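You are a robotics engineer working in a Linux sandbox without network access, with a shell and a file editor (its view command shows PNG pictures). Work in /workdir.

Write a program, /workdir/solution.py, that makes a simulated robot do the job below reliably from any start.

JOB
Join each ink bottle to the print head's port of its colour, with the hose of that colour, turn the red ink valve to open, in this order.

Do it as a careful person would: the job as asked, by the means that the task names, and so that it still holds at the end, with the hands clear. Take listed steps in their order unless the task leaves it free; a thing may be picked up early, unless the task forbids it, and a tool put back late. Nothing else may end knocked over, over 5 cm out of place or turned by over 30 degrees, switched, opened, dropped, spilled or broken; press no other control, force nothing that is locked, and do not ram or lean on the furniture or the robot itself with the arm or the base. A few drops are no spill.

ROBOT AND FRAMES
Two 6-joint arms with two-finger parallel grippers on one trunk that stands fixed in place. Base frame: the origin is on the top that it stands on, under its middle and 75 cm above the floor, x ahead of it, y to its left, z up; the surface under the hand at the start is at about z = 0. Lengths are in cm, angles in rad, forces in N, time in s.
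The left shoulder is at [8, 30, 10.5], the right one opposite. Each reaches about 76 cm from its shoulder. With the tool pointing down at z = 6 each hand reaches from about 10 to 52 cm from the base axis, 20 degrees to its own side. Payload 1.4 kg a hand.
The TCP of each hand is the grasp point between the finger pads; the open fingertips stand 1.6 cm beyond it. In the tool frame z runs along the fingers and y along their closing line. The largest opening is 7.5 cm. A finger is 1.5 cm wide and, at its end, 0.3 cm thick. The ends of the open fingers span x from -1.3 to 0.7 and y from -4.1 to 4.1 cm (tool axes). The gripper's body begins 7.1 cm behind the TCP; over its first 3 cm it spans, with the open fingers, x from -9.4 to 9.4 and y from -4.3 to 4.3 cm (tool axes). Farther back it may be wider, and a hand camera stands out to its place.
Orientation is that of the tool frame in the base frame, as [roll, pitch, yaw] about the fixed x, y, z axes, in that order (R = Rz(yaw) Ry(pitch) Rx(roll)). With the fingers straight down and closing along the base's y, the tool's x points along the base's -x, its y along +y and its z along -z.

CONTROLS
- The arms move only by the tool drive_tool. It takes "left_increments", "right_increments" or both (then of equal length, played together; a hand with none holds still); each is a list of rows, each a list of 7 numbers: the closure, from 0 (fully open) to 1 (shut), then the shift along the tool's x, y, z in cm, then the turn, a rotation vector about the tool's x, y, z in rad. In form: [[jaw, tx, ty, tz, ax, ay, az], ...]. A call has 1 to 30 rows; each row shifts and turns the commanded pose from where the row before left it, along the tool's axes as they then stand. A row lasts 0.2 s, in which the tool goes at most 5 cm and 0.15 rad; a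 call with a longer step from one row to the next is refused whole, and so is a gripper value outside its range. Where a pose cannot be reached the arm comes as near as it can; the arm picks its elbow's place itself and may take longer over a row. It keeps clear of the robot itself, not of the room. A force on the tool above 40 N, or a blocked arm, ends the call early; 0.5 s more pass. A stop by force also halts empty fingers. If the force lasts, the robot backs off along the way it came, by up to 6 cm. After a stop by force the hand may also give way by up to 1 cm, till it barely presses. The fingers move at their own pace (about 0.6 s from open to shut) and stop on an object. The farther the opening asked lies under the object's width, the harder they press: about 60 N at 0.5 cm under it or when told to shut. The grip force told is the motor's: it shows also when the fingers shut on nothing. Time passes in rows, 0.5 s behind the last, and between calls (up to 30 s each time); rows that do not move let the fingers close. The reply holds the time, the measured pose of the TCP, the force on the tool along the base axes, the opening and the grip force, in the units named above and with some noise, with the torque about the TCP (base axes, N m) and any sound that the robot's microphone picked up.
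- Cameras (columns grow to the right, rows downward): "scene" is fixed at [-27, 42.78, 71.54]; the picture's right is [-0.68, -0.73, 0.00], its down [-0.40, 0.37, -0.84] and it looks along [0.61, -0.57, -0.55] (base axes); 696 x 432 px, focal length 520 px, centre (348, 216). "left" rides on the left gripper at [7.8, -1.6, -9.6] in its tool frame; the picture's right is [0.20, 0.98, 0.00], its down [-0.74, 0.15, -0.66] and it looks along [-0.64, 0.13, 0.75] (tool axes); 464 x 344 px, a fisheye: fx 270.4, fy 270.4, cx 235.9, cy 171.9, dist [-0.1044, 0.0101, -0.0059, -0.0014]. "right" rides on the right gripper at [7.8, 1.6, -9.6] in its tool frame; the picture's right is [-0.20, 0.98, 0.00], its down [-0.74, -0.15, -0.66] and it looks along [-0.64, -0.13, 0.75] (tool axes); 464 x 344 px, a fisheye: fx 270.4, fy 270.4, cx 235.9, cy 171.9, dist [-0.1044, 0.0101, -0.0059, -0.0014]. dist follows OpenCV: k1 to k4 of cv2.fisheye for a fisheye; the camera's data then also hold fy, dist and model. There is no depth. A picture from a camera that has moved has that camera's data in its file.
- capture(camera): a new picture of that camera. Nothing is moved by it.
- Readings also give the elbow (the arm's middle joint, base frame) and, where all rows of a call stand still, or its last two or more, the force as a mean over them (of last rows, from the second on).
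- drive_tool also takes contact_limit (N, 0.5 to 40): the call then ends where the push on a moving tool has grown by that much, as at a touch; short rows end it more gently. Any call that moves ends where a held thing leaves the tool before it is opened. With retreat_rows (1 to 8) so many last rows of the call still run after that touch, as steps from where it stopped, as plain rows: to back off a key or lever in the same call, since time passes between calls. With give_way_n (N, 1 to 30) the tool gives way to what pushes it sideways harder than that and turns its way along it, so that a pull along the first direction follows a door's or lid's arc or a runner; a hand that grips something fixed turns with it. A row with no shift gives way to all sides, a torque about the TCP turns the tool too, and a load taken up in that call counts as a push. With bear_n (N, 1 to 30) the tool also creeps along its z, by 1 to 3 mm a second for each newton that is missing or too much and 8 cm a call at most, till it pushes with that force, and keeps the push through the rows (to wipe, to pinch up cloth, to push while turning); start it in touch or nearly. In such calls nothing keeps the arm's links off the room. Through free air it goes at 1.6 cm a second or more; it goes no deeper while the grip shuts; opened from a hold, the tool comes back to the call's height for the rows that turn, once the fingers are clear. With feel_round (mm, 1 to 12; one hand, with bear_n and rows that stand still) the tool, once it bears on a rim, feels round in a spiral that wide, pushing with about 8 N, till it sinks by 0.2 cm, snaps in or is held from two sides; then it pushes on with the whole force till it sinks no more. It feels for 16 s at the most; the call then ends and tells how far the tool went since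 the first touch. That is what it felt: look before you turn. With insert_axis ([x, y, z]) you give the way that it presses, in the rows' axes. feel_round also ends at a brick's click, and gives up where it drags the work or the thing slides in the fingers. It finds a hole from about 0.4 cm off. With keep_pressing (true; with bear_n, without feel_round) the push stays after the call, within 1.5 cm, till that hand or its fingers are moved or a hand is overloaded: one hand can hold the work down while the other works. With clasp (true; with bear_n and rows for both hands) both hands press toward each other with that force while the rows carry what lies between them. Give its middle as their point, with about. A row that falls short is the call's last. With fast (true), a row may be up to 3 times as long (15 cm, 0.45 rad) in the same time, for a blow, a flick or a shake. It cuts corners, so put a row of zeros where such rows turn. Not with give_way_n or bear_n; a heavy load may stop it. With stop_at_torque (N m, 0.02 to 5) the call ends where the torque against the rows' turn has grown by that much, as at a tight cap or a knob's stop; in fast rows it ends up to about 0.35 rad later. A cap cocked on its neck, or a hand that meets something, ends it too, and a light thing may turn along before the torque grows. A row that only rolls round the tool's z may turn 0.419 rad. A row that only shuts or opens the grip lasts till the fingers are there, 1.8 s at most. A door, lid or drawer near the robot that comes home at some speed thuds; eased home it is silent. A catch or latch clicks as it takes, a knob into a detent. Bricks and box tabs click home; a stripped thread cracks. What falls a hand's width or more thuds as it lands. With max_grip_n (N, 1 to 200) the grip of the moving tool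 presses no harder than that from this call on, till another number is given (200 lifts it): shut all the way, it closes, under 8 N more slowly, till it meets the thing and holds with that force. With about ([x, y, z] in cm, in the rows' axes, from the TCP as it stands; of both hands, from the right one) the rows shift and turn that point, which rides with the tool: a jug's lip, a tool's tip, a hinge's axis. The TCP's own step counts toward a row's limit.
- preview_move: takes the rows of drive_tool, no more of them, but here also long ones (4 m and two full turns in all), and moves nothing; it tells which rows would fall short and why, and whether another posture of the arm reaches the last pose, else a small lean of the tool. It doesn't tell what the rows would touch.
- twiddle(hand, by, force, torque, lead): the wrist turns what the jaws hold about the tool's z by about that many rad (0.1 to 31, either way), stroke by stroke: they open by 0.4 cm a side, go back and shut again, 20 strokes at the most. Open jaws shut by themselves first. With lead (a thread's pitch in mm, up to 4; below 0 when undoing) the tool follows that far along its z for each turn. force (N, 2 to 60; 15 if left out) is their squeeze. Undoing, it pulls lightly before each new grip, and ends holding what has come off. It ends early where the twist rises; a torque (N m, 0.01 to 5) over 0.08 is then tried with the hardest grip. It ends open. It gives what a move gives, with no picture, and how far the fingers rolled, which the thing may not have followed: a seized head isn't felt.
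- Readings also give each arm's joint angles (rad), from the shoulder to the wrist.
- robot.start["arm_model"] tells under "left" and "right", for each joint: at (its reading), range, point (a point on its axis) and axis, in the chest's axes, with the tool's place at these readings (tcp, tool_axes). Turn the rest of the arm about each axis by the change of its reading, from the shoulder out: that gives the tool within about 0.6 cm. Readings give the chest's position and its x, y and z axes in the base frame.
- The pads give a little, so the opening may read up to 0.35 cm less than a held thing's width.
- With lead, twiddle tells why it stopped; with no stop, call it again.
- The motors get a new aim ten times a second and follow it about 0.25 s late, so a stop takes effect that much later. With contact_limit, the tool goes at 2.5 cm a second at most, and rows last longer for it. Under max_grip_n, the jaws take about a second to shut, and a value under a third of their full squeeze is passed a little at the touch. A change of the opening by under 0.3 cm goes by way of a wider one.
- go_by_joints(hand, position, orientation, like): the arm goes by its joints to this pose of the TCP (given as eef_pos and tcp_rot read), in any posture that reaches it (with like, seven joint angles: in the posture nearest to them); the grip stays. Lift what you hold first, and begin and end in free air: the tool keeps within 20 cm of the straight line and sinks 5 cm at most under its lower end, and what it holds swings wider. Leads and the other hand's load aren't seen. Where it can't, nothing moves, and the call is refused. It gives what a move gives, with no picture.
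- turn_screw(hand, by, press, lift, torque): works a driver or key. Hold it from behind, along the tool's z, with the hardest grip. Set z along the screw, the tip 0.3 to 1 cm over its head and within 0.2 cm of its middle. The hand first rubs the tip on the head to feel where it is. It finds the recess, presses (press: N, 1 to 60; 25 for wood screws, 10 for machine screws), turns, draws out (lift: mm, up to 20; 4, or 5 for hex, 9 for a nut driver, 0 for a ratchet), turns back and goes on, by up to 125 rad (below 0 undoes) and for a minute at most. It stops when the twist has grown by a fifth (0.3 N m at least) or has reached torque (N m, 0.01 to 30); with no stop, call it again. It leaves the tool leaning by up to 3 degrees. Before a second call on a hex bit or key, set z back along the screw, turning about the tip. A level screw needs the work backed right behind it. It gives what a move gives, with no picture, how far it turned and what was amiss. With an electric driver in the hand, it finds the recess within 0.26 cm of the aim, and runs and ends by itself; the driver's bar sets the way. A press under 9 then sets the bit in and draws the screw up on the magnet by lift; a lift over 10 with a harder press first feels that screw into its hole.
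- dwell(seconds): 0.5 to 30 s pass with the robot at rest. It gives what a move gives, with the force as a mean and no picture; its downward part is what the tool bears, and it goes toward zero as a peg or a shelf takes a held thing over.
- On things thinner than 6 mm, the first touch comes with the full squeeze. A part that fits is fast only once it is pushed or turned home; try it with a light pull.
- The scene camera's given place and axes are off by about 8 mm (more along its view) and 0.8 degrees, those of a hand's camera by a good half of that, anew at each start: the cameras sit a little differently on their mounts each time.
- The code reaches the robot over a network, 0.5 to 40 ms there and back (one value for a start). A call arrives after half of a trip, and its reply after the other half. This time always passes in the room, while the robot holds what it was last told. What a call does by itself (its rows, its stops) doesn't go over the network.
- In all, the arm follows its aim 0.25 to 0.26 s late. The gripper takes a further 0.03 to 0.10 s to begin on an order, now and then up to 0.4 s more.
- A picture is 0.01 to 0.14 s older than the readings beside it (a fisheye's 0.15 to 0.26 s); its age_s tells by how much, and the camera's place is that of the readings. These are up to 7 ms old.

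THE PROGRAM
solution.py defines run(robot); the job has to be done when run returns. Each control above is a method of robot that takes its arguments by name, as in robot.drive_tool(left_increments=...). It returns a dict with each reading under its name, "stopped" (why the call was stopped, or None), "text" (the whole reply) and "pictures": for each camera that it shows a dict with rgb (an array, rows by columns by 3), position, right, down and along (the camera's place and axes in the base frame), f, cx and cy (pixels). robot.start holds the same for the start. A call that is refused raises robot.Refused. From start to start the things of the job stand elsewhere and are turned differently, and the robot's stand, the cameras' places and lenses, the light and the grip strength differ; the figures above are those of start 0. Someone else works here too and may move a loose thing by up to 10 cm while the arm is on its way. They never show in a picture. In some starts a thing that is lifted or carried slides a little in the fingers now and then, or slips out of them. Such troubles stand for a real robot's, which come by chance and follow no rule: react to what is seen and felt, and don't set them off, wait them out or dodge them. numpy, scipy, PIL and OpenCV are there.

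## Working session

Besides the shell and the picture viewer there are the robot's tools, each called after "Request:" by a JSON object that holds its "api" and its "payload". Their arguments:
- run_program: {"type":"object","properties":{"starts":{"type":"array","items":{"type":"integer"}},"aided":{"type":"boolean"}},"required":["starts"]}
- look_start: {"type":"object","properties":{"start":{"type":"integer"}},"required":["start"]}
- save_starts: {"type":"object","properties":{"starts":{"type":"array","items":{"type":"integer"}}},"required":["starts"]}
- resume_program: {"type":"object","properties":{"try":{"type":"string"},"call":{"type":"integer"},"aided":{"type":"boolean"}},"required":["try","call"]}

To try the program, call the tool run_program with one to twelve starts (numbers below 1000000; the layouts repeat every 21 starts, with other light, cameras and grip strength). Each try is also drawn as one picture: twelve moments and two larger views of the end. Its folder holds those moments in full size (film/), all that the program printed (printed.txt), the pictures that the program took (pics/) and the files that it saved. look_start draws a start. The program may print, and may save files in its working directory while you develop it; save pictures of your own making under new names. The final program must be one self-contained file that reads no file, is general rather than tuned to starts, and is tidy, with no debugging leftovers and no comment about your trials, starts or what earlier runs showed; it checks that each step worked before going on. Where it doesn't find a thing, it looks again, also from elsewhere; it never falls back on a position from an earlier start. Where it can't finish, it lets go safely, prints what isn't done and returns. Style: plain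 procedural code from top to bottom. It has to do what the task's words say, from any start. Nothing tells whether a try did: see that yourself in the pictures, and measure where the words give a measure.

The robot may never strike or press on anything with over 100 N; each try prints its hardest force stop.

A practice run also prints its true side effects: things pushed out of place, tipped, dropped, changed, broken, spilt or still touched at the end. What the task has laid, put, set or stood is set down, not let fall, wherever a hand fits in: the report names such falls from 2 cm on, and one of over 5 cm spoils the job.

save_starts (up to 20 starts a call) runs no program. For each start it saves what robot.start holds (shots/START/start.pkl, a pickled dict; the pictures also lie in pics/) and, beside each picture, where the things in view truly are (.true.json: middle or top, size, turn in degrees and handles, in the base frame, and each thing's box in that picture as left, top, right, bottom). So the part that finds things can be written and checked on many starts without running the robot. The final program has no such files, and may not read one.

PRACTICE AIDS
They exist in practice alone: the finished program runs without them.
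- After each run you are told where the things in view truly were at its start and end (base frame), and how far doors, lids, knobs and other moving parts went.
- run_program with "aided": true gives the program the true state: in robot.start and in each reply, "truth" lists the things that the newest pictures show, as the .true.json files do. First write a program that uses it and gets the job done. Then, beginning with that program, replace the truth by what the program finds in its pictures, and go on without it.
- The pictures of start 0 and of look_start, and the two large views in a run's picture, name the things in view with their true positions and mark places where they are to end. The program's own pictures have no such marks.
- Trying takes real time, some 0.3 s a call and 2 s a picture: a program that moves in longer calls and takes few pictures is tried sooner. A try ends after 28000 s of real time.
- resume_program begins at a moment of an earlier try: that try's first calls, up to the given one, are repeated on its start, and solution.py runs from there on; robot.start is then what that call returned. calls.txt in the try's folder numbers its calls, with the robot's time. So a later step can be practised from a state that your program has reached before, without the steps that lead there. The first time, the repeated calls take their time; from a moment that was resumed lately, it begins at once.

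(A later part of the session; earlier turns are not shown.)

Request:
{"api": "run_program", "payload": {"starts": [1051,2103,3154,4205,5257,6309,7360,8413]}}

```text
start 1051: the program ran to its end; ended at 693 s after 395 calls; force stops 0; side effects: none; picture: runs/028_start1051/film.png
truly, at the start (base frame, cm): yellow ink hose middle [16.8, -21.8, 0.3]; yellow hose plug middle [16.1, 5.9, 0.6], turned -179.0 degrees; yellow hose plug middle [17.8, -49.4, 0.6], turned 2.0 degrees; grey ink hose middle [25.8, -30.4, 0.3]; grey hose plug middle [24.4, -2.7, 0.6], turned -178.0 degrees; grey hose plug middle [27.3, -58.0, 0.6], turned 4.0 degrees; blue ink hose middle [20.8, -15.3, 0.3]; blue hose plug middle [20.7, 12.3, 0.6], turned 180.0 degrees; blue hose plug middle [21.0, -43.0, 0.6], turned 1.0 degrees; black ink hose middle [31.1, -18.1, 0.3]; black hose plug middle [31.3, 9.5, 0.6], turned 1.0 degrees; black hose plug middle [30.4, -45.7, 0.6], turned -180.0 degrees; pink ink hose middle [31.6, -19.1, 0.4]; pink hose plug middle [27.2, 8.2, 0.6], turned 11.0 degrees; pink hose plug middle [35.3, -46.5, 0.6], turned -172.0 degrees; red ink valve middle [42.7, 10.5, 4.6], turned to 0.0 degrees (shut 0.0, open 90.0)
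truly, at the end (base frame, cm): yellow ink hose middle [30.9, -28.5, 2.1]; yellow hose plug middle [43.7, -13.3, 4.0], turned -85.0 degrees; yellow hose plug middle [43.7, -42.3, 4.0], turned 90.0 degrees; grey ink hose middle [29.8, -25.9, 1.6]; grey hose plug middle [43.7, -18.1, 4.0], turned -88.0 degrees; grey hose plug middle [43.7, -34.7, 4.0], turned 93.0 degrees; blue ink hose middle [34.6, -25.2, 2.6]; blue hose plug middle [43.7, -3.7, 4.0], turned -87.0 degrees; blue hose plug middle [43.7, -46.1, 4.0], turned 92.0 degrees; black ink hose middle [33.7, -18.9, 1.6]; black hose plug middle [43.7, 1.1, 4.0], turned -97.0 degrees; black hose plug middle [43.7, -38.5, 4.0], turned 104.0 degrees; pink ink hose middle [30.2, -20.4, 1.7]; pink hose plug middle [43.7, -8.5, 4.0], turned -89.0 degrees; pink hose plug middle [43.7, -30.9, 4.0], turned -89.0 degrees; red ink valve middle [43.0, 10.8, 4.6], turned to 90.0 degrees (shut 0.0, open 90.0)
truly, parts that move: red ink valve turns from 0 (shut) to 90 (open) degrees: 0 at the start, 0 to 90 on the way, 90 at the end
Trying again: no plug was found within reach
All five hoses are joined and the valve is open.

start 2103: the program ran to its end; ended at 740 s after 444 calls; force stops 0; side effects: none; picture: runs/028_start2103/film.png
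truly, at the start (base frame, cm): yellow ink hose middle [18.2, -13.9, 0.3]; yellow hose plug middle [16.5, 13.8, 0.6], turned -177.0 degrees; yellow hose plug middle [20.1, -41.5, 0.6], turned 4.0 degrees; grey ink hose middle [12.2, -14.2, 0.3]; grey hose plug middle [10.8, 13.4, 0.6], turned -177.0 degrees; grey hose plug middle [13.8, -41.8, 0.6], turned 4.0 degrees; blue ink hose middle [37.6, -14.8, 0.4]; blue hose plug middle [34.4, 12.6, 0.6], turned 179.0 degrees; blue hose plug middle [43.4, -41.8, 0.6], turned 14.0 degrees; black ink hose middle [28.7, -17.1, 0.3]; black hose plug middle [27.0, 10.5, 0.6], turned -177.0 degrees; black hose plug middle [30.7, -44.7, 0.6], turned 4.0 degrees; pink ink hose middle [38.0, -20.9, 0.3]; pink hose plug middle [37.7, 6.6, 0.6], turned -176.0 degrees; pink hose plug middle [39.7, -48.2, 0.6], turned 13.0 degrees; red ink valve middle [42.7, 10.5, 4.6], turned to 0.0 degrees (shut 0.0, open 90.0)
truly, at the end (base frame, cm): yellow ink hose middle [30.9, -28.3, 1.9]; yellow hose plug middle [43.7, -13.3, 4.0], turned 90.0 degrees; yellow hose plug middle [43.7, -42.3, 4.0], turned 91.0 degrees; grey ink hose middle [29.8, -27.5, 1.9]; grey hose plug middle [43.7, -18.1, 4.0], turned -92.0 degrees; grey hose plug middle [43.7, -34.7, 4.0], turned -91.0 degrees; blue ink hose middle [35.0, -24.9, 1.9]; blue hose plug middle [43.7, -3.7, 4.0], turned 91.0 degrees; blue hose plug middle [43.7, -46.1, 4.0], turned 90.0 degrees; black ink hose middle [33.8, -19.0, 1.5]; black hose plug middle [43.7, 1.1, 4.0], turned -92.0 degrees; black hose plug middle [43.7, -38.5, 4.0], turned 92.0 degrees; pink ink hose middle [30.2, -19.6, 1.6]; pink hose plug middle [43.7, -8.5, 4.0], turned -89.0 degrees; pink hose plug middle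 [43.7, -30.9, 4.0], turned 91.0 degrees; red ink valve middle [43.0, 10.8, 4.6], turned to 90.0 degrees (shut 0.0, open 90.0)
truly, parts that move: red ink valve turns from 0 (shut) to 90 (open) degrees: 0 at the start, 0 to 90 on the way, 90 at the end
All five hoses are joined and the valve is open.

start 3154: the program ran to its end; ended at 730 s after 422 calls; force stops 0; side effects: none; picture: runs/028_start3154/film.png
truly, at the start (base frame, cm): yellow ink hose middle [21.4, -16.2, 0.3]; yellow hose plug middle [22.8, 10.7, 0.6], turned -167.0 degrees; yellow hose plug middle [17.4, -43.3, 0.6], turned -1.0 degrees; grey ink hose middle [23.3, -21.8, 0.4]; grey hose plug middle [17.4, 4.7, 0.6], turned -157.0 degrees; grey hose plug middle [22.3, -49.1, 0.6], turned -8.0 degrees; blue ink hose middle [36.1, -30.5, 0.3]; blue hose plug middle [39.7, -3.2, 0.6], turned 178.0 degrees; blue hose plug middle [31.9, -57.8, 0.6], turned -6.0 degrees; black ink hose middle [29.6, -19.6, 0.3]; black hose plug middle [27.9, 8.1, 0.7], turned 161.0 degrees; black hose plug middle [31.3, -47.2, 0.7], turned 9.0 degrees; pink ink hose middle [36.3, -19.9, 0.4]; pink hose plug middle [36.3, 7.5, 0.6], turned -8.0 degrees; pink hose plug middle [41.2, -47.0, 0.6], turned -168.0 degrees; red ink valve middle [42.7, 10.5, 4.6], turned to 0.0 degrees (shut 0.0, open 90.0)
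truly, at the end (base frame, cm): yellow ink hose middle [30.9, -28.3, 1.9]; yellow hose plug middle [43.7, -13.3, 4.0], turned -90.0 degrees; yellow hose plug middle [43.7, -42.3, 4.0], turned 90.0 degrees; grey ink hose middle [29.7, -27.6, 1.9]; grey hose plug middle [43.7, -18.1, 4.0], turned -79.0 degrees; grey hose plug middle [43.7, -34.7, 4.0], turned 90.0 degrees; blue ink hose middle [34.9, -25.0, 1.9]; blue hose plug middle [43.7, -3.7, 4.0], turned 89.0 degrees; blue hose plug middle [43.7, -46.1, 4.0], turned 90.0 degrees; black ink hose middle [33.7, -19.2, 1.6]; black hose plug middle [43.7, 1.1, 4.0], turned -89.0 degrees; black hose plug middle [43.7, -38.5, 4.0], turned -91.0 degrees; pink ink hose middle [30.2, -20.0, 1.6]; pink hose plug middle [43.7, -8.5, 4.0], turned -90.0 degrees; pink hose plug middle [43.7, -30.9, 4.0], turned -92.0 degrees; red ink valve middle [43.0, 10.8, 4.6], turned to 90.0 degrees (shut 0.0, open 90.0)
truly, parts that move: red ink valve turns from 0 (shut) to 90 (open) degrees: 0 at the start, 0 to 90 on the way, 90 at the end
All five hoses are joined and the valve is open.

start 4205: the program ran to its end; ended at 718 s after 405 calls; force stops 0; side effects: none; picture: runs/028_start4205/film.png
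truly, at the start (base frame, cm): yellow ink hose middle [23.0, -29.9, 0.3]; yellow hose plug middle [20.5, -2.3, 0.6], turned -175.0 degrees; yellow hose plug middle [25.8, -57.4, 0.6], turned 6.0 degrees; grey ink hose middle [16.0, -12.6, 0.3]; grey hose plug middle [15.1, 15.1, 0.6], turned -178.0 degrees; grey hose plug middle [17.2, -40.2, 0.6], turned 3.0 degrees; blue ink hose middle [23.2, -15.9, 0.3]; blue hose plug middle [20.8, 11.7, 0.6], turned -175.0 degrees; blue hose plug middle [25.8, -43.4, 0.6], turned 6.0 degrees; black ink hose middle [37.7, -29.4, 0.3]; black hose plug middle [40.3, -2.0, 0.6], turned -7.0 degrees; black hose plug middle [31.9, -56.3, 0.6], turned 165.0 degrees; pink ink hose middle [34.5, -18.8, 0.4]; pink hose plug middle [29.8, 8.3, 0.6], turned 4.0 degrees; pink hose plug middle [43.0, -45.0, 0.7], turned -157.0 degrees; red ink valve middle [42.7, 10.5, 4.6], turned to 0.0 degrees (shut 0.0, open 90.0)
truly, at the end (base frame, cm): yellow ink hose middle [30.9, -28.4, 1.9]; yellow hose plug middle [43.7, -13.3, 4.0], turned 101.0 degrees; yellow hose plug middle [43.7, -42.3, 4.0], turned 91.0 degrees; grey ink hose middle [29.7, -26.9, 1.8]; grey hose plug middle [43.7, -18.1, 4.0], turned -91.0 degrees; grey hose plug middle [43.7, -34.7, 3.9], turned 110.0 degrees; blue ink hose middle [34.7, -25.1, 2.5]; blue hose plug middle [43.7, -3.7, 4.0], turned -96.0 degrees; blue hose plug middle [43.7, -46.1, 4.0], turned 91.0 degrees; black ink hose middle [33.7, -18.9, 1.6]; black hose plug middle [43.7, 1.1, 4.0], turned -89.0 degrees; black hose plug middle [43.7, -38.5, 4.0], turned -87.0 degrees; pink ink hose middle [30.3, -19.1, 1.5]; pink hose plug middle [43.7, -8.5, 4.0], turned -89.0 degrees; pink hose plug middle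 [43.7, -30.9, 4.0], turned -90.0 degrees; red ink valve middle [43.0, 10.8, 4.6], turned to 90.0 degrees (shut 0.0, open 90.0)
truly, parts that move: red ink valve turns from 0 (shut) to 90 (open) degrees: 0 at the start, 0 to 90 on the way, 90 at the end
All five hoses are joined and the valve is open.

start 5257: the program ran to its end; ended at 685 s after 394 calls; force stops 0; side effects: none; picture: runs/028_start5257/film.png
truly, at the start (base frame, cm): yellow ink hose middle [20.7, -9.9, 0.5]; yellow hose plug middle [15.2, 17.0, 0.6], turned 5.0 degrees; yellow hose plug middle [20.6, -36.7, 0.7], turned 175.0 degrees; grey ink hose middle [22.8, -26.6, 0.3]; grey hose plug middle [23.6, 1.1, 0.6], turned 179.0 degrees; grey hose plug middle [22.1, -54.3, 0.6], turned -1.0 degrees; blue ink hose middle [17.3, -16.2, 0.3]; blue hose plug middle [22.6, 10.3, 0.6], turned -178.0 degrees; black ink hose middle [29.1, -26.7, 0.3]; black hose plug middle [30.1, 1.0, 0.6], turned 178.0 degrees; black hose plug middle [28.4, -54.3, 0.6], turned -1.0 degrees; pink ink hose middle [34.5, -13.8, 0.3]; pink hose plug middle [32.9, 13.9, 0.6], turned -177.0 degrees; pink hose plug middle [36.2, -41.4, 0.6], turned 4.0 degrees; red ink valve middle [42.7, 10.5, 4.6], turned to 0.0 degrees (shut 0.0, open 90.0); long divider middle [32.0, 30.9, 2.8], turned 0.0 degrees
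truly, at the end (base frame, cm): yellow ink hose middle [30.8, -27.2, 2.1]; yellow hose plug middle [43.7, -13.3, 4.0], turned -90.0 degrees; yellow hose plug middle [43.7, -42.3, 4.0], turned -90.0 degrees; grey ink hose middle [29.8, -26.5, 1.7]; grey hose plug middle [43.7, -18.1, 4.0], turned -85.0 degrees; grey hose plug middle [43.7, -34.7, 4.0], turned 90.0 degrees; blue ink hose middle [34.5, -25.0, 3.0]; blue hose plug middle [43.7, -3.7, 4.0], turned -88.0 degrees; blue hose plug middle [43.7, -46.1, 4.0], turned -90.0 degrees; black ink hose middle [33.6, -19.0, 2.2]; black hose plug middle [43.7, 1.1, 4.0], turned -80.0 degrees; black hose plug middle [43.7, -38.5, 4.0], turned 92.0 degrees; pink ink hose middle [30.4, -18.8, 1.4]; pink hose plug middle [43.7, -8.5, 4.0], turned -86.0 degrees; pink hose plug middle [43.7, -30.9, 4.0], turned 86.0 degrees; red ink valve middle [43.0, 10.8, 4.6], turned to 90.0 degrees (shut 0.0, open 90.0)
truly, parts that move: red ink valve turns from 0 (shut) to 90 (open) degrees: 0 at the start, 0 to 90 on the way, 90 at the end
All five hoses are joined and the valve is open.

start 6309: the program ran to its end; ended at 694 s after 398 calls; force stops 0; side effects: none; picture: runs/028_start6309/film.png
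truly, at the start (base frame, cm): yellow ink hose middle [14.8, -21.1, 0.3]; yellow hose plug middle [18.8, 6.3, 0.6], turned 171.0 degrees; yellow hose plug middle [11.0, -48.5, 0.6], turned -7.0 degrees; grey ink hose middle [25.7, -29.5, 0.3]; grey hose plug middle [23.5, -1.9, 0.6], turned -176.0 degrees; grey hose plug middle [28.0, -57.1, 0.6], turned 5.0 degrees; blue ink hose middle [18.5, -13.9, 0.3]; blue hose plug middle [24.2, 13.2, 0.6], turned 168.0 degrees; black ink hose middle [35.8, -16.0, 0.3]; black hose plug middle [31.2, 11.2, 0.6], turned -172.0 degrees; black hose plug middle [40.6, -43.3, 0.6], turned 10.0 degrees; pink ink hose middle [33.8, -24.2, 0.3]; pink hose plug middle [33.5, 3.5, 0.7], turned -169.0 degrees; pink hose plug middle [35.1, -51.9, 0.6], turned 3.0 degrees; red ink valve middle [42.7, 10.5, 4.6], turned to 0.0 degrees (shut 0.0, open 90.0); long divider middle [32.0, 30.9, 2.8], turned 0.0 degrees
truly, at the end (base frame, cm): yellow ink hose middle [30.9, -27.6, 2.0]; yellow hose plug middle [43.7, -13.3, 4.0], turned -83.0 degrees; yellow hose plug middle [43.7, -42.3, 4.0], turned 95.0 degrees; grey ink hose middle [29.9, -28.0, 1.7]; grey hose plug middle [43.7, -18.1, 4.0], turned 87.0 degrees; grey hose plug middle [43.7, -34.7, 4.0], turned 99.0 degrees; blue ink hose middle [34.5, -25.1, 2.9]; blue hose plug middle [43.7, -3.7, 4.0], turned -90.0 degrees; blue hose plug middle [43.7, -46.1, 4.0], turned -90.0 degrees; black ink hose middle [33.7, -18.8, 1.6]; black hose plug middle [43.7, 1.1, 4.0], turned -93.0 degrees; black hose plug middle [43.7, -38.5, 4.0], turned 91.0 degrees; pink ink hose middle [30.3, -20.7, 1.6]; pink hose plug middle [43.7, -8.5, 4.0], turned 88.0 degrees; pink hose plug middle [43.7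, -30.9, 4.0], turned 93.0 degrees; red ink valve middle [43.0, 10.8, 4.6], turned to 89.1 degrees (shut 0.0, open 90.0)
truly, parts that move: red ink valve turns from 0 (shut) to 90 (open) degrees: 0 at the start, 0 to 89.1 on the way, 89.1 at the end
All five hoses are joined and the valve is open.

start 7360: the program ran to its end; ended at 746 s after 418 calls; force stops 0; side effects: none; picture: runs/028_start7360/film.png
truly, at the start (base frame, cm): yellow ink hose middle [16.9, -20.3, 0.3]; yellow hose plug middle [16.8, 7.3, 0.6], turned -176.0 degrees; yellow hose plug middle [16.3, -48.0, 0.6], turned -1.0 degrees; grey ink hose middle [27.8, -10.9, 0.4]; grey hose plug middle [33.3, 15.8, 0.6], turned -3.0 degrees; grey hose plug middle [21.2, -37.5, 0.6], turned 175.0 degrees; blue ink hose middle [32.2, -21.5, 0.7]; blue hose plug middle [23.8, -1.2, 0.7], turned -110.0 degrees; blue hose plug middle [22.0, -45.0, 0.6], turned -36.0 degrees; black ink hose middle [23.0, -11.2, 0.3]; black hose plug middle [16.7, 15.7, 0.6], turned 15.0 degrees; black hose plug middle [29.9, -37.9, 0.6], turned -172.0 degrees; pink ink hose middle [36.7, -23.5, 0.3]; pink hose plug middle [35.7, 4.2, 0.6], turned -179.0 degrees; pink hose plug middle [37.8, -51.2, 0.6], turned 3.0 degrees; red ink valve middle [42.7, 10.5, 4.6], turned to 0.0 degrees (shut 0.0, open 90.0)
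truly, at the end (base frame, cm): yellow ink hose middle [30.9, -28.4, 2.2]; yellow hose plug middle [43.7, -13.3, 4.0], turned -86.0 degrees; yellow hose plug middle [43.7, -42.3, 4.0], turned 91.0 degrees; grey ink hose middle [29.8, -25.4, 1.6]; grey hose plug middle [43.7, -18.1, 4.0], turned -88.0 degrees; grey hose plug middle [43.7, -34.7, 4.0], turned -101.0 degrees; blue ink hose middle [34.6, -25.1, 2.7]; blue hose plug middle [43.7, -3.7, 4.0], turned 88.0 degrees; blue hose plug middle [43.6, -46.1, 3.9], turned -69.0 degrees; black ink hose middle [33.8, -19.8, 1.7]; black hose plug middle [43.7, 1.1, 4.0], turned -90.0 degrees; black hose plug middle [43.7, -38.5, 4.0], turned 97.0 degrees; pink ink hose middle [36.9, -22.4, 1.4]; pink hose plug middle [43.7, -8.5, 4.0], turned -92.0 degrees; pink hose plug middle [43.7, -30.9, 4.0], turned 95.0 degrees; red ink valve middle [43.0, 10.8, 4.6], turned to 90.0 degrees (shut 0.0, open 90.0)
truly, parts that move: red ink valve turns from 0 (shut) to 90 (open) degrees: 0 at the start, 0 to 90 on the way, 90 at the end
Trying again: a pose was out of reach
Trying again: a pose was out of reach
Trying again: a pose was out of reach
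All five hoses are joined and the valve is open.

start 8413: the program ran to its end; ended at 1150 s after 688 calls; force stops 0; side effects: none; picture: runs/028_start8413/film.png
truly, at the start (base frame, cm): yellow ink hose middle [19.6, -15.2, 0.3]; yellow hose plug middle [23.0, 12.2, 0.6], turned 173.0 degrees; yellow hose plug middle [16.5, -42.7, 0.6], turned -6.0 degrees; grey ink hose middle [26.2, -29.2, 0.4]; grey hose plug middle [36.7, -4.0, 0.7], turned 148.0 degrees; grey hose plug middle [21.3, -56.3, 0.6], turned -9.0 degrees; blue ink hose middle [33.8, -30.7, 0.4]; blue hose plug middle [38.7, -3.6, 0.6], turned -9.0 degrees; blue hose plug middle [30.2, -58.0, 0.6], turned 174.0 degrees; black ink hose middle [29.0, -14.5, 0.3]; black hose plug middle [27.8, 13.1, 0.6], turned 2.0 degrees; black hose plug middle [30.1, -42.1, 0.6], turned -179.0 degrees; pink ink hose middle [35.4, -23.1, 0.3]; pink hose plug middle [35.8, 4.6, 0.6], turned 175.0 degrees; pink hose plug middle [35.1, -50.7, 0.6], turned -6.0 degrees; red ink valve middle [42.7, 10.5, 4.6], turned to 0.0 degrees (shut 0.0, open 90.0)
truly, at the end (base frame, cm): yellow ink hose middle [31.7, -29.9, 1.7]; yellow hose plug middle [43.7, -13.3, 4.0], turned 85.0 degrees; yellow hose plug middle [43.7, -42.3, 4.0], turned 92.0 degrees; grey ink hose middle [30.3, -26.5, 1.6]; grey hose plug middle [43.7, -18.1, 4.0], turned -91.0 degrees; grey hose plug middle [43.7, -34.7, 4.0], turned 90.0 degrees; blue ink hose middle [34.6, -25.5, 1.9]; blue hose plug middle [43.6, -3.8, 4.0], turned -82.0 degrees; blue hose plug middle [43.6, -46.0, 4.0], turned 88.0 degrees; black ink hose middle [33.8, -18.8, 1.6]; black hose plug middle [43.7, 1.1, 4.0], turned -89.0 degrees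; black hose plug middle [43.7, -38.5, 4.0], turned -92.0 degrees; pink ink hose middle [33.1, -23.6, 1.9]; pink hose plug middle [43.6, -8.4, 4.0], turned -98.0 degrees; pink hose plug middle [43.7, -30.9, 4.0], turned 95.0 degrees; red ink valve middle [43.0, 10.8, 4.6], turned to 90.0 degrees (shut 0.0, open 90.0)
truly, parts that move: red ink valve turns from 0 (shut) to 90 (open) degrees: 0 at the start, 0 to 90 on the way, 90 at the end
Trying again: something lay over a plug
Trying again: something lay over a plug
Trying again: the fingers missed a plug
Trying again: a plug was not where it had been seen
Trying again: a plug was not where it had been seen
Trying again: a plug was not where it had been seen
All five hoses are joined and the valve is open.
```

```bash
cd /workdir && cmp solution.py final_028.py && wc solution.py && ls runs | tail -12
```

```text
 1327  8201 67048 solution.py
027_start630008
027_start735011
027_start840006
027_start99981
028_start1051
028_start2103
028_start3154
028_start4205
028_start5257
028_start6309
028_start7360
028_start8413
```

Request:
{"api": "run_program", "payload": {"starts": [9450,10502,11556,12608,13661,14712,15767,16819]}}

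```text
start 9450: the program ran to its end; ended at 705 s after 401 calls; force stops 0; side effects: none; picture: runs/029_start9450/film.png
truly, at the start (base frame, cm): yellow ink hose middle [22.1, -16.4, 0.3]; yellow hose plug middle [25.5, 11.1, 0.6], turned 173.0 degrees; yellow hose plug middle [19.0, -43.9, 0.6], turned -6.0 degrees; grey ink hose middle [15.9, -20.2, 0.3]; grey hose plug middle [18.9, 7.3, 0.6], turned 173.0 degrees; grey hose plug middle [13.0, -47.8, 0.6], turned -5.0 degrees; blue ink hose middle [34.1, -28.9, 0.4]; blue hose plug middle [28.3, -1.9, 0.6], turned 4.0 degrees; blue hose plug middle [40.1, -55.9, 0.6], turned -173.0 degrees; black ink hose middle [32.4, -28.9, 0.3]; black hose plug middle [34.9, -1.7, 0.6], turned 2.0 degrees; black hose plug middle [32.9, -56.0, 0.6], turned -167.0 degrees; pink ink hose middle [42.8, -29.4, 0.3]; pink hose plug middle [39.9, -1.9, 0.6], turned -174.0 degrees; pink hose plug middle [46.0, -56.9, 0.6], turned 9.0 degrees; red ink valve middle [42.7, 10.5, 4.6], turned to 0.0 degrees (shut 0.0, open 90.0)
truly, at the end (base frame, cm): yellow ink hose middle [30.9, -28.3, 1.8]; yellow hose plug middle [43.7, -13.3, 4.0], turned -90.0 degrees; yellow hose plug middle [43.7, -42.3, 4.0], turned 91.0 degrees; grey ink hose middle [29.8, -27.5, 1.9]; grey hose plug middle [43.7, -18.1, 4.0], turned -91.0 degrees; grey hose plug middle [43.7, -34.7, 4.0], turned 92.0 degrees; blue ink hose middle [34.9, -25.0, 1.7]; blue hose plug middle [43.7, -3.7, 4.0], turned -89.0 degrees; blue hose plug middle [43.7, -46.1, 4.0], turned -91.0 degrees; black ink hose middle [33.7, -19.2, 1.7]; black hose plug middle [43.7, 1.1, 4.0], turned -88.0 degrees; black hose plug middle [43.7, -38.5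, 4.0], turned -90.0 degrees; pink ink hose middle [30.2, -19.5, 1.6]; pink hose plug middle [43.7, -8.5, 4.0], turned 55.0 degrees; pink hose plug middle [43.7, -30.9, 4.0], turned 88.0 degrees; red ink valve middle [43.0, 10.8, 4.6], turned to 90.0 degrees (shut 0.0, open 90.0)
truly, parts that move: red ink valve turns from 0 (shut) to 90 (open) degrees: 0 at the start, 0 to 90 on the way, 90 at the end
All five hoses are joined and the valve is open.

start 10502: the program ran to its end; ended at 693 s after 386 calls; force stops 0; side effects: none; picture: runs/029_start10502/film.png
truly, at the start (base frame, cm): yellow ink hose middle [22.8, -32.9, 0.4]; yellow hose plug middle [19.8, -5.4, 0.6], turned -177.0 degrees; yellow hose plug middle [27.6, -60.1, 0.6], turned 9.0 degrees; grey ink hose middle [26.1, -13.5, 0.3]; grey hose plug middle [30.3, 13.8, 0.6], turned 174.0 degrees; grey hose plug middle [22.1, -40.9, 0.6], turned -6.0 degrees; blue ink hose middle [17.4, -16.3, 0.3]; blue hose plug middle [19.4, 11.3, 0.6], turned 175.0 degrees; blue hose plug middle [15.6, -43.9, 0.6], turned -3.0 degrees; black ink hose middle [29.9, -21.2, 0.4]; black hose plug middle [27.2, 6.2, 0.7], turned -7.0 degrees; black hose plug middle [31.1, -48.8, 0.6], turned -177.0 degrees; pink ink hose middle [28.9, -17.0, 0.4]; pink hose plug middle [23.8, 10.1, 0.6], turned -179.0 degrees; pink hose plug middle [35.5, -43.9, 0.6], turned 13.0 degrees; red ink valve middle [42.7, 10.5, 4.6], turned to 0.0 degrees (shut 0.0, open 90.0)
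truly, at the end (base frame, cm): yellow ink hose middle [31.0, -28.6, 1.8]; yellow hose plug middle [43.7, -13.3, 4.0], turned 83.0 degrees; yellow hose plug middle [43.7, -42.3, 4.0], turned 92.0 degrees; grey ink hose middle [30.2, -24.4, 1.7]; grey hose plug middle [43.7, -18.1, 4.0], turned -86.0 degrees; grey hose plug middle [43.7, -34.7, 4.0], turned 94.0 degrees; blue ink hose middle [34.6, -25.1, 3.0]; blue hose plug middle [43.7, -3.7, 4.0], turned 89.0 degrees; blue hose plug middle [43.7, -46.1, 4.0], turned 93.0 degrees; black ink hose middle [33.7, -19.0, 2.1]; black hose plug middle [43.7, 1.1, 4.0], turned 91.0 degrees; black hose plug middle [43.7, -38.5, 4.0], turned 90.0 degrees; pink ink hose middle [30.2, -20.4, 1.6]; pink hose plug middle [43.7, -8.5, 4.0], turned -89.0 degrees; pink hose plug middle [43.7, -30.9, 4.0], turned 96.0 degrees; red ink valve middle [43.0, 10.8, 4.6], turned to 90.0 degrees (shut 0.0, open 90.0)
truly, parts that move: red ink valve turns from 0 (shut) to 90 (open) degrees: 0 at the start, 0 to 90 on the way, 90 at the end
All five hoses are joined and the valve is open.

start 11556: the program ran to its end; ended at 701 s after 400 calls; force stops 0; side effects: none; picture: runs/029_start11556/film.png
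truly, at the start (base frame, cm): yellow ink hose middle [21.9, -14.9, 0.3]; yellow hose plug middle [25.5, 12.5, 0.6], turned 171.0 degrees; yellow hose plug middle [18.6, -42.4, 0.6], turned -7.0 degrees; grey ink hose middle [32.3, -11.7, 0.3]; grey hose plug middle [31.3, 15.9, 0.6], turned -178.0 degrees; grey hose plug middle [33.5, -39.4, 0.6], turned 4.0 degrees; blue ink hose middle [40.5, -31.7, 0.3]; blue hose plug middle [42.5, -4.1, 0.6], turned 176.0 degrees; blue hose plug middle [38.7, -59.3, 0.6], turned -3.0 degrees; black ink hose middle [25.3, -23.4, 0.3]; black hose plug middle [27.8, 4.1, 0.6], turned 167.0 degrees; black hose plug middle [25.1, -51.0, 0.6], turned 1.0 degrees; pink ink hose middle [31.7, -25.9, 0.3]; pink hose plug middle [29.2, 1.7, 0.6], turned -175.0 degrees; pink hose plug middle [34.3, -53.4, 0.6], turned 6.0 degrees; red ink valve middle [42.7, 10.5, 4.6], turned to 0.0 degrees (shut 0.0, open 90.0)
truly, at the end (base frame, cm): yellow ink hose middle [30.9, -28.3, 2.1]; yellow hose plug middle [43.7, -13.3, 4.0], turned -92.0 degrees; yellow hose plug middle [43.7, -42.3, 4.0], turned 91.0 degrees; grey ink hose middle [30.5, -23.6, 1.4]; grey hose plug middle [43.7, -18.1, 4.0], turned -90.0 degrees; grey hose plug middle [43.7, -34.7, 4.0], turned 98.0 degrees; blue ink hose middle [35.0, -25.1, 1.7]; blue hose plug middle [43.7, -3.7, 4.0], turned 103.0 degrees; blue hose plug middle [43.7, -46.1, 4.0], turned 90.0 degrees; black ink hose middle [33.5, -18.9, 2.1]; black hose plug middle [43.7, 1.1, 4.0], turned -90.0 degrees; black hose plug middle [43.7, -38.5, 4.0], turned -92.0 degrees; pink ink hose middle [30.1, -19.8, 1.8]; pink hose plug middle [43.7, -8.5, 4.0], turned -89.0 degrees; pink hose plug middle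 [43.7, -30.9, 4.0], turned 92.0 degrees; red ink valve middle [43.0, 10.8, 4.6], turned to 90.0 degrees (shut 0.0, open 90.0)
truly, parts that move: red ink valve turns from 0 (shut) to 90 (open) degrees: 0 at the start, 0 to 90 on the way, 90 at the end
Trying again: no plug was found within reach
All five hoses are joined and the valve is open.

start 12608: the program ran to its end; ended at 708 s after 412 calls; force stops 0; side effects: none; picture: runs/029_start12608/film.png
truly, at the start (base frame, cm): yellow ink hose middle [12.6, -15.4, 0.3]; yellow hose plug middle [12.0, 12.3, 0.6], turned -179.0 degrees; yellow hose plug middle [13.3, -43.1, 0.6], turned 2.0 degrees; grey ink hose middle [31.4, -11.7, 0.4]; grey hose plug middle [29.3, 15.8, 0.6], turned -177.0 degrees; grey hose plug middle [38.5, -37.7, 0.7], turned 21.0 degrees; blue ink hose middle [22.9, -17.8, 0.3]; blue hose plug middle [19.9, 9.7, 0.6], turned -174.0 degrees; blue hose plug middle [26.0, -45.3, 0.6], turned 7.0 degrees; black ink hose middle [33.9, -29.6, 0.3]; black hose plug middle [37.0, -2.1, 0.6], turned -6.0 degrees; black hose plug middle [30.7, -57.1, 0.6], turned 174.0 degrees; pink ink hose middle [42.9, -27.0, 0.3]; pink hose plug middle [40.9, 0.6, 0.6], turned -176.0 degrees; pink hose plug middle [45.1, -54.6, 0.6], turned 5.0 degrees; red ink valve middle [42.7, 10.5, 4.6], turned to 0.0 degrees (shut 0.0, open 90.0)
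truly, at the end (base frame, cm): yellow ink hose middle [30.9, -28.4, 2.2]; yellow hose plug middle [43.7, -13.3, 4.0], turned -89.0 degrees; yellow hose plug middle [43.7, -42.3, 4.0], turned -90.0 degrees; grey ink hose middle [29.9, -24.9, 1.6]; grey hose plug middle [43.7, -18.1, 4.0], turned -87.0 degrees; grey hose plug middle [43.7, -34.7, 4.0], turned 91.0 degrees; blue ink hose middle [34.6, -25.2, 2.9]; blue hose plug middle [43.7, -3.7, 4.0], turned -92.0 degrees; blue hose plug middle [43.7, -46.1, 4.0], turned 90.0 degrees; black ink hose middle [33.7, -18.9, 1.6]; black hose plug middle [43.7, 1.1, 4.0], turned -91.0 degrees; black hose plug middle [43.7, -38.5, 4.0], turned -109.0 degrees; pink ink hose middle [31.2, -22.5, 1.6]; pink hose plug middle [43.7, -8.5, 4.0], turned -90.0 degrees; pink hose plug middle [43.7, -30.9, 4.0], turned 91.0 degrees; red ink valve middle [43.0, 10.8, 4.6], turned to 90.0 degrees (shut 0.0, open 90.0)
truly, parts that move: red ink valve turns from 0 (shut) to 90 (open) degrees: 0 at the start, 0 to 90 on the way, 90 at the end
All five hoses are joined and the valve is open.

start 13661: the program ran to its end; ended at 953 s after 537 calls; force stops 0; side effects: none; picture: runs/029_start13661/film.png
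truly, at the start (base frame, cm): yellow ink hose middle [26.3, -12.6, 0.3]; yellow hose plug middle [24.0, 15.0, 0.6], turned -176.0 degrees; yellow hose plug middle [28.8, -40.1, 0.6], turned 6.0 degrees; grey ink hose middle [21.1, -15.8, 0.3]; grey hose plug middle [20.3, 11.8, 0.6], turned -179.0 degrees; grey hose plug middle [22.1, -43.5, 0.6], turned 3.0 degrees; blue ink hose middle [15.6, -9.5, 0.3]; blue hose plug middle [15.5, 18.2, 0.6], turned 180.0 degrees; blue hose plug middle [15.9, -37.1, 0.6], turned 1.0 degrees; black ink hose middle [39.8, -29.5, 0.3]; black hose plug middle [42.1, -2.1, 0.6], turned 162.0 degrees; black hose plug middle [41.4, -57.0, 0.6], turned 5.0 degrees; pink ink hose middle [36.6, -21.5, 0.3]; pink hose plug middle [36.5, 6.2, 0.6], turned 175.0 degrees; pink hose plug middle [37.1, -49.2, 0.6], turned 1.0 degrees; red ink valve middle [42.7, 10.5, 4.6], turned to 0.0 degrees (shut 0.0, open 90.0)
truly, at the end (base frame, cm): yellow ink hose middle [30.9, -27.8, 1.8]; yellow hose plug middle [43.7, -13.3, 4.0], turned -90.0 degrees; yellow hose plug middle [43.7, -42.3, 4.0], turned 93.0 degrees; grey ink hose middle [29.7, -26.5, 1.8]; grey hose plug middle [43.7, -18.1, 4.0], turned -86.0 degrees; grey hose plug middle [43.6, -34.7, 3.9], turned 130.0 degrees; blue ink hose middle [34.6, -25.2, 2.8]; blue hose plug middle [43.7, -3.7, 4.0], turned -89.0 degrees; blue hose plug middle [43.7, -46.1, 4.0], turned 126.0 degrees; black ink hose middle [33.8, -18.8, 2.0]; black hose plug middle [43.7, 1.1, 4.0], turned 91.0 degrees; black hose plug middle [43.7, -38.5, 4.0], turned 89.0 degrees; pink ink hose middle [30.6, -21.3, 1.5]; pink hose plug middle [43.7, -8.5, 4.0], turned -86.0 degrees; pink hose plug middle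 [43.7, -30.9, 4.0], turned 93.0 degrees; red ink valve middle [43.0, 10.8, 4.6], turned to 90.0 degrees (shut 0.0, open 90.0)
truly, parts that move: red ink valve turns from 0 (shut) to 90 (open) degrees: 0 at the start, 0 to 90 on the way, 90 at the end
Trying again: a pose was out of reach
Trying again: something lay over a plug
All five hoses are joined and the valve is open.

start 14712: the program ran to its end; ended at 732 s after 457 calls; force stops 0; side effects: none; picture: runs/029_start14712/film.png
truly, at the start (base frame, cm): yellow ink hose middle [16.0, -12.8, 0.3]; yellow hose plug middle [20.6, 14.5, 0.6], turned 170.0 degrees; grey ink hose middle [24.5, -12.9, 0.3]; grey hose plug middle [26.4, 14.7, 0.6], turned 176.0 degrees; grey hose plug middle [22.8, -40.6, 0.6], turned -3.0 degrees; blue ink hose middle [27.3, -27.1, 0.3]; blue hose plug middle [28.4, 0.5, 0.6], turned 177.0 degrees; blue hose plug middle [26.5, -54.8, 0.6], turned -1.0 degrees; black ink hose middle [32.8, -15.7, 0.4]; black hose plug middle [37.5, 10.8, 0.6], turned -177.0 degrees; black hose plug middle [32.5, -41.8, 0.6], turned 23.0 degrees; pink ink hose middle [34.8, -14.6, 0.3]; pink hose plug middle [32.6, 13.0, 0.6], turned 179.0 degrees; pink hose plug middle [37.4, -42.1, 0.6], turned 4.0 degrees; red ink valve middle [42.7, 10.5, 4.6], turned to 0.0 degrees (shut 0.0, open 90.0); long divider middle [32.0, 30.9, 2.8], turned 0.0 degrees
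truly, at the end (base frame, cm): yellow ink hose middle [30.9, -28.6, 1.9]; yellow hose plug middle [43.7, -13.3, 4.0], turned -89.0 degrees; yellow hose plug middle [43.7, -42.3, 4.0], turned -90.0 degrees; grey ink hose middle [29.7, -26.0, 1.6]; grey hose plug middle [43.7, -18.1, 4.0], turned -51.0 degrees; grey hose plug middle [43.7, -34.7, 4.0], turned 92.0 degrees; blue ink hose middle [34.5, -24.7, 1.8]; blue hose plug middle [43.7, -3.7, 4.0], turned -89.0 degrees; blue hose plug middle [43.7, -46.1, 4.0], turned 92.0 degrees; black ink hose middle [34.2, -18.8, 1.6]; black hose plug middle [43.7, 1.1, 4.0], turned -90.0 degrees; black hose plug middle [43.7, -38.5, 4.0], turned -92.0 degrees; pink ink hose middle [32.5, -21.2, 1.6]; pink hose plug middle [43.7, -8.5, 4.0], turned -89.0 degrees; pink hose plug middle [43.7, -30.9, 4.0], turned 92.0 degrees; red ink valve middle [43.0, 10.8, 4.6], turned to 90.0 degrees (shut 0.0, open 90.0)
truly, parts that move: red ink valve turns from 0 (shut) to 90 (open) degrees: 0 at the start, 0 to 90 on the way, 90 at the end
Trying again: no plug was found within reach
All five hoses are joined and the valve is open.

start 15767: the program ran to its end; ended at 678 s after 401 calls; force stops 0; side effects: none; picture: runs/029_start15767/film.png
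truly, at the start (base frame, cm): yellow ink hose middle [22.4, -25.1, 0.4]; yellow hose plug middle [16.3, -2.1, 0.7], turned -129.0 degrees; yellow hose plug middle [13.6, -49.8, 0.6], turned -25.0 degrees; grey ink hose middle [15.0, -18.4, 0.4]; grey hose plug middle [8.8, 8.2, 0.6], turned -179.0 degrees; grey hose plug middle [24.9, -44.2, 0.7], turned 16.0 degrees; blue ink hose middle [19.1, -14.7, 0.3]; blue hose plug middle [25.3, 12.1, 0.6], turned 170.0 degrees; blue hose plug middle [12.6, -41.4, 0.6], turned -5.0 degrees; black ink hose middle [33.5, -29.4, 0.3]; black hose plug middle [31.8, -1.8, 0.6], turned -177.0 degrees; black hose plug middle [35.3, -57.0, 0.6], turned 4.0 degrees; pink ink hose middle [41.8, -26.6, 0.3]; pink hose plug middle [38.6, 0.9, 0.6], turned -173.0 degrees; pink hose plug middle [45.6, -54.0, 0.6], turned 15.0 degrees; red ink valve middle [42.7, 10.5, 4.6], turned to 0.0 degrees (shut 0.0, open 90.0)
truly, at the end (base frame, cm): yellow ink hose middle [31.2, -29.0, 1.7]; yellow hose plug middle [43.7, -13.3, 4.0], turned -90.0 degrees; yellow hose plug middle [43.7, -42.3, 4.0], turned 94.0 degrees; grey ink hose middle [29.8, -27.5, 2.0]; grey hose plug middle [43.7, -18.1, 4.0], turned 90.0 degrees; grey hose plug middle [43.7, -34.7, 4.0], turned 90.0 degrees; blue ink hose middle [34.5, -24.9, 2.7]; blue hose plug middle [43.7, -3.7, 4.0], turned -89.0 degrees; blue hose plug middle [43.7, -46.1, 4.0], turned -91.0 degrees; black ink hose middle [33.7, -19.0, 1.6]; black hose plug middle [43.7, 1.1, 4.0], turned -90.0 degrees; black hose plug middle [43.7, -38.5, 4.0], turned 93.0 degrees; pink ink hose middle [30.4, -20.3, 1.5]; pink hose plug middle [43.7, -8.5, 4.0], turned 82.0 degrees; pink hose plug middle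 [43.7, -30.9, 4.0], turned 91.0 degrees; red ink valve middle [43.0, 10.8, 4.6], turned to 90.0 degrees (shut 0.0, open 90.0)
truly, parts that move: red ink valve turns from 0 (shut) to 90 (open) degrees: 0 at the start, 0 to 90 on the way, 90 at the end
All five hoses are joined and the valve is open.

start 16819: the program ran to its end; ended at 796 s after 460 calls; force stops 0; side effects: none; picture: runs/029_start16819/film.png
truly, at the start (base frame, cm): yellow ink hose middle [27.5, -32.3, 0.3]; yellow hose plug middle [25.2, -5.0, 0.6], turned 173.0 degrees; yellow hose plug middle [33.3, -59.3, 0.6], turned 14.0 degrees; grey ink hose middle [18.1, -12.7, 0.3]; grey hose plug middle [21.6, 14.6, 0.6], turned 179.0 degrees; grey hose plug middle [15.3, -40.1, 0.6], turned -4.0 degrees; blue ink hose middle [28.0, -11.3, 0.3]; blue hose plug middle [27.1, 16.4, 0.6], turned -179.0 degrees; blue hose plug middle [29.9, -38.8, 0.6], turned 8.0 degrees; black ink hose middle [20.3, -17.8, 0.4]; black hose plug middle [14.3, 9.2, 0.6], turned -168.0 degrees; black hose plug middle [24.9, -45.1, 0.6], turned 9.0 degrees; pink ink hose middle [39.1, -24.4, 0.3]; pink hose plug middle [42.1, 3.1, 0.6], turned 173.0 degrees; pink hose plug middle [36.2, -52.0, 0.6], turned -6.0 degrees; red ink valve middle [42.7, 10.5, 4.6], turned to 0.0 degrees (shut 0.0, open 90.0)
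truly, at the end (base frame, cm): yellow ink hose middle [30.9, -27.4, 1.8]; yellow hose plug middle [43.7, -13.3, 4.0], turned -82.0 degrees; yellow hose plug middle [43.7, -42.3, 4.0], turned 94.0 degrees; grey ink hose middle [29.7, -27.0, 1.8]; grey hose plug middle [43.7, -18.1, 4.0], turned -87.0 degrees; grey hose plug middle [43.7, -34.7, 4.0], turned 93.0 degrees; blue ink hose middle [34.5, -24.8, 2.3]; blue hose plug middle [43.7, -3.7, 4.0], turned -90.0 degrees; blue hose plug middle [43.7, -46.1, 4.0], turned 92.0 degrees; black ink hose middle [34.0, -19.1, 2.5]; black hose plug middle [43.7, 1.1, 4.0], turned -82.0 degrees; black hose plug middle [43.7, -38.5, 4.0], turned 93.0 degrees; pink ink hose middle [30.7, -18.7, 1.3]; pink hose plug middle [43.6, -8.5, 4.0], turned -75.0 degrees; pink hose plug middle [43.7, -30.9, 4.0], turned 93.0 degrees; red ink valve middle [43.0, 10.8, 4.6], turned to 90.0 degrees (shut 0.0, open 90.0)
truly, parts that move: red ink valve turns from 0 (shut) to 90 (open) degrees: 0 at the start, 0 to 90 on the way, 90 at the end
Trying again: a pose was out of reach
Trying again: a pose was out of reach
Trying again: something lay over a plug
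Trying again: a pose was out of reach
All five hoses are joined and the valve is open.
```

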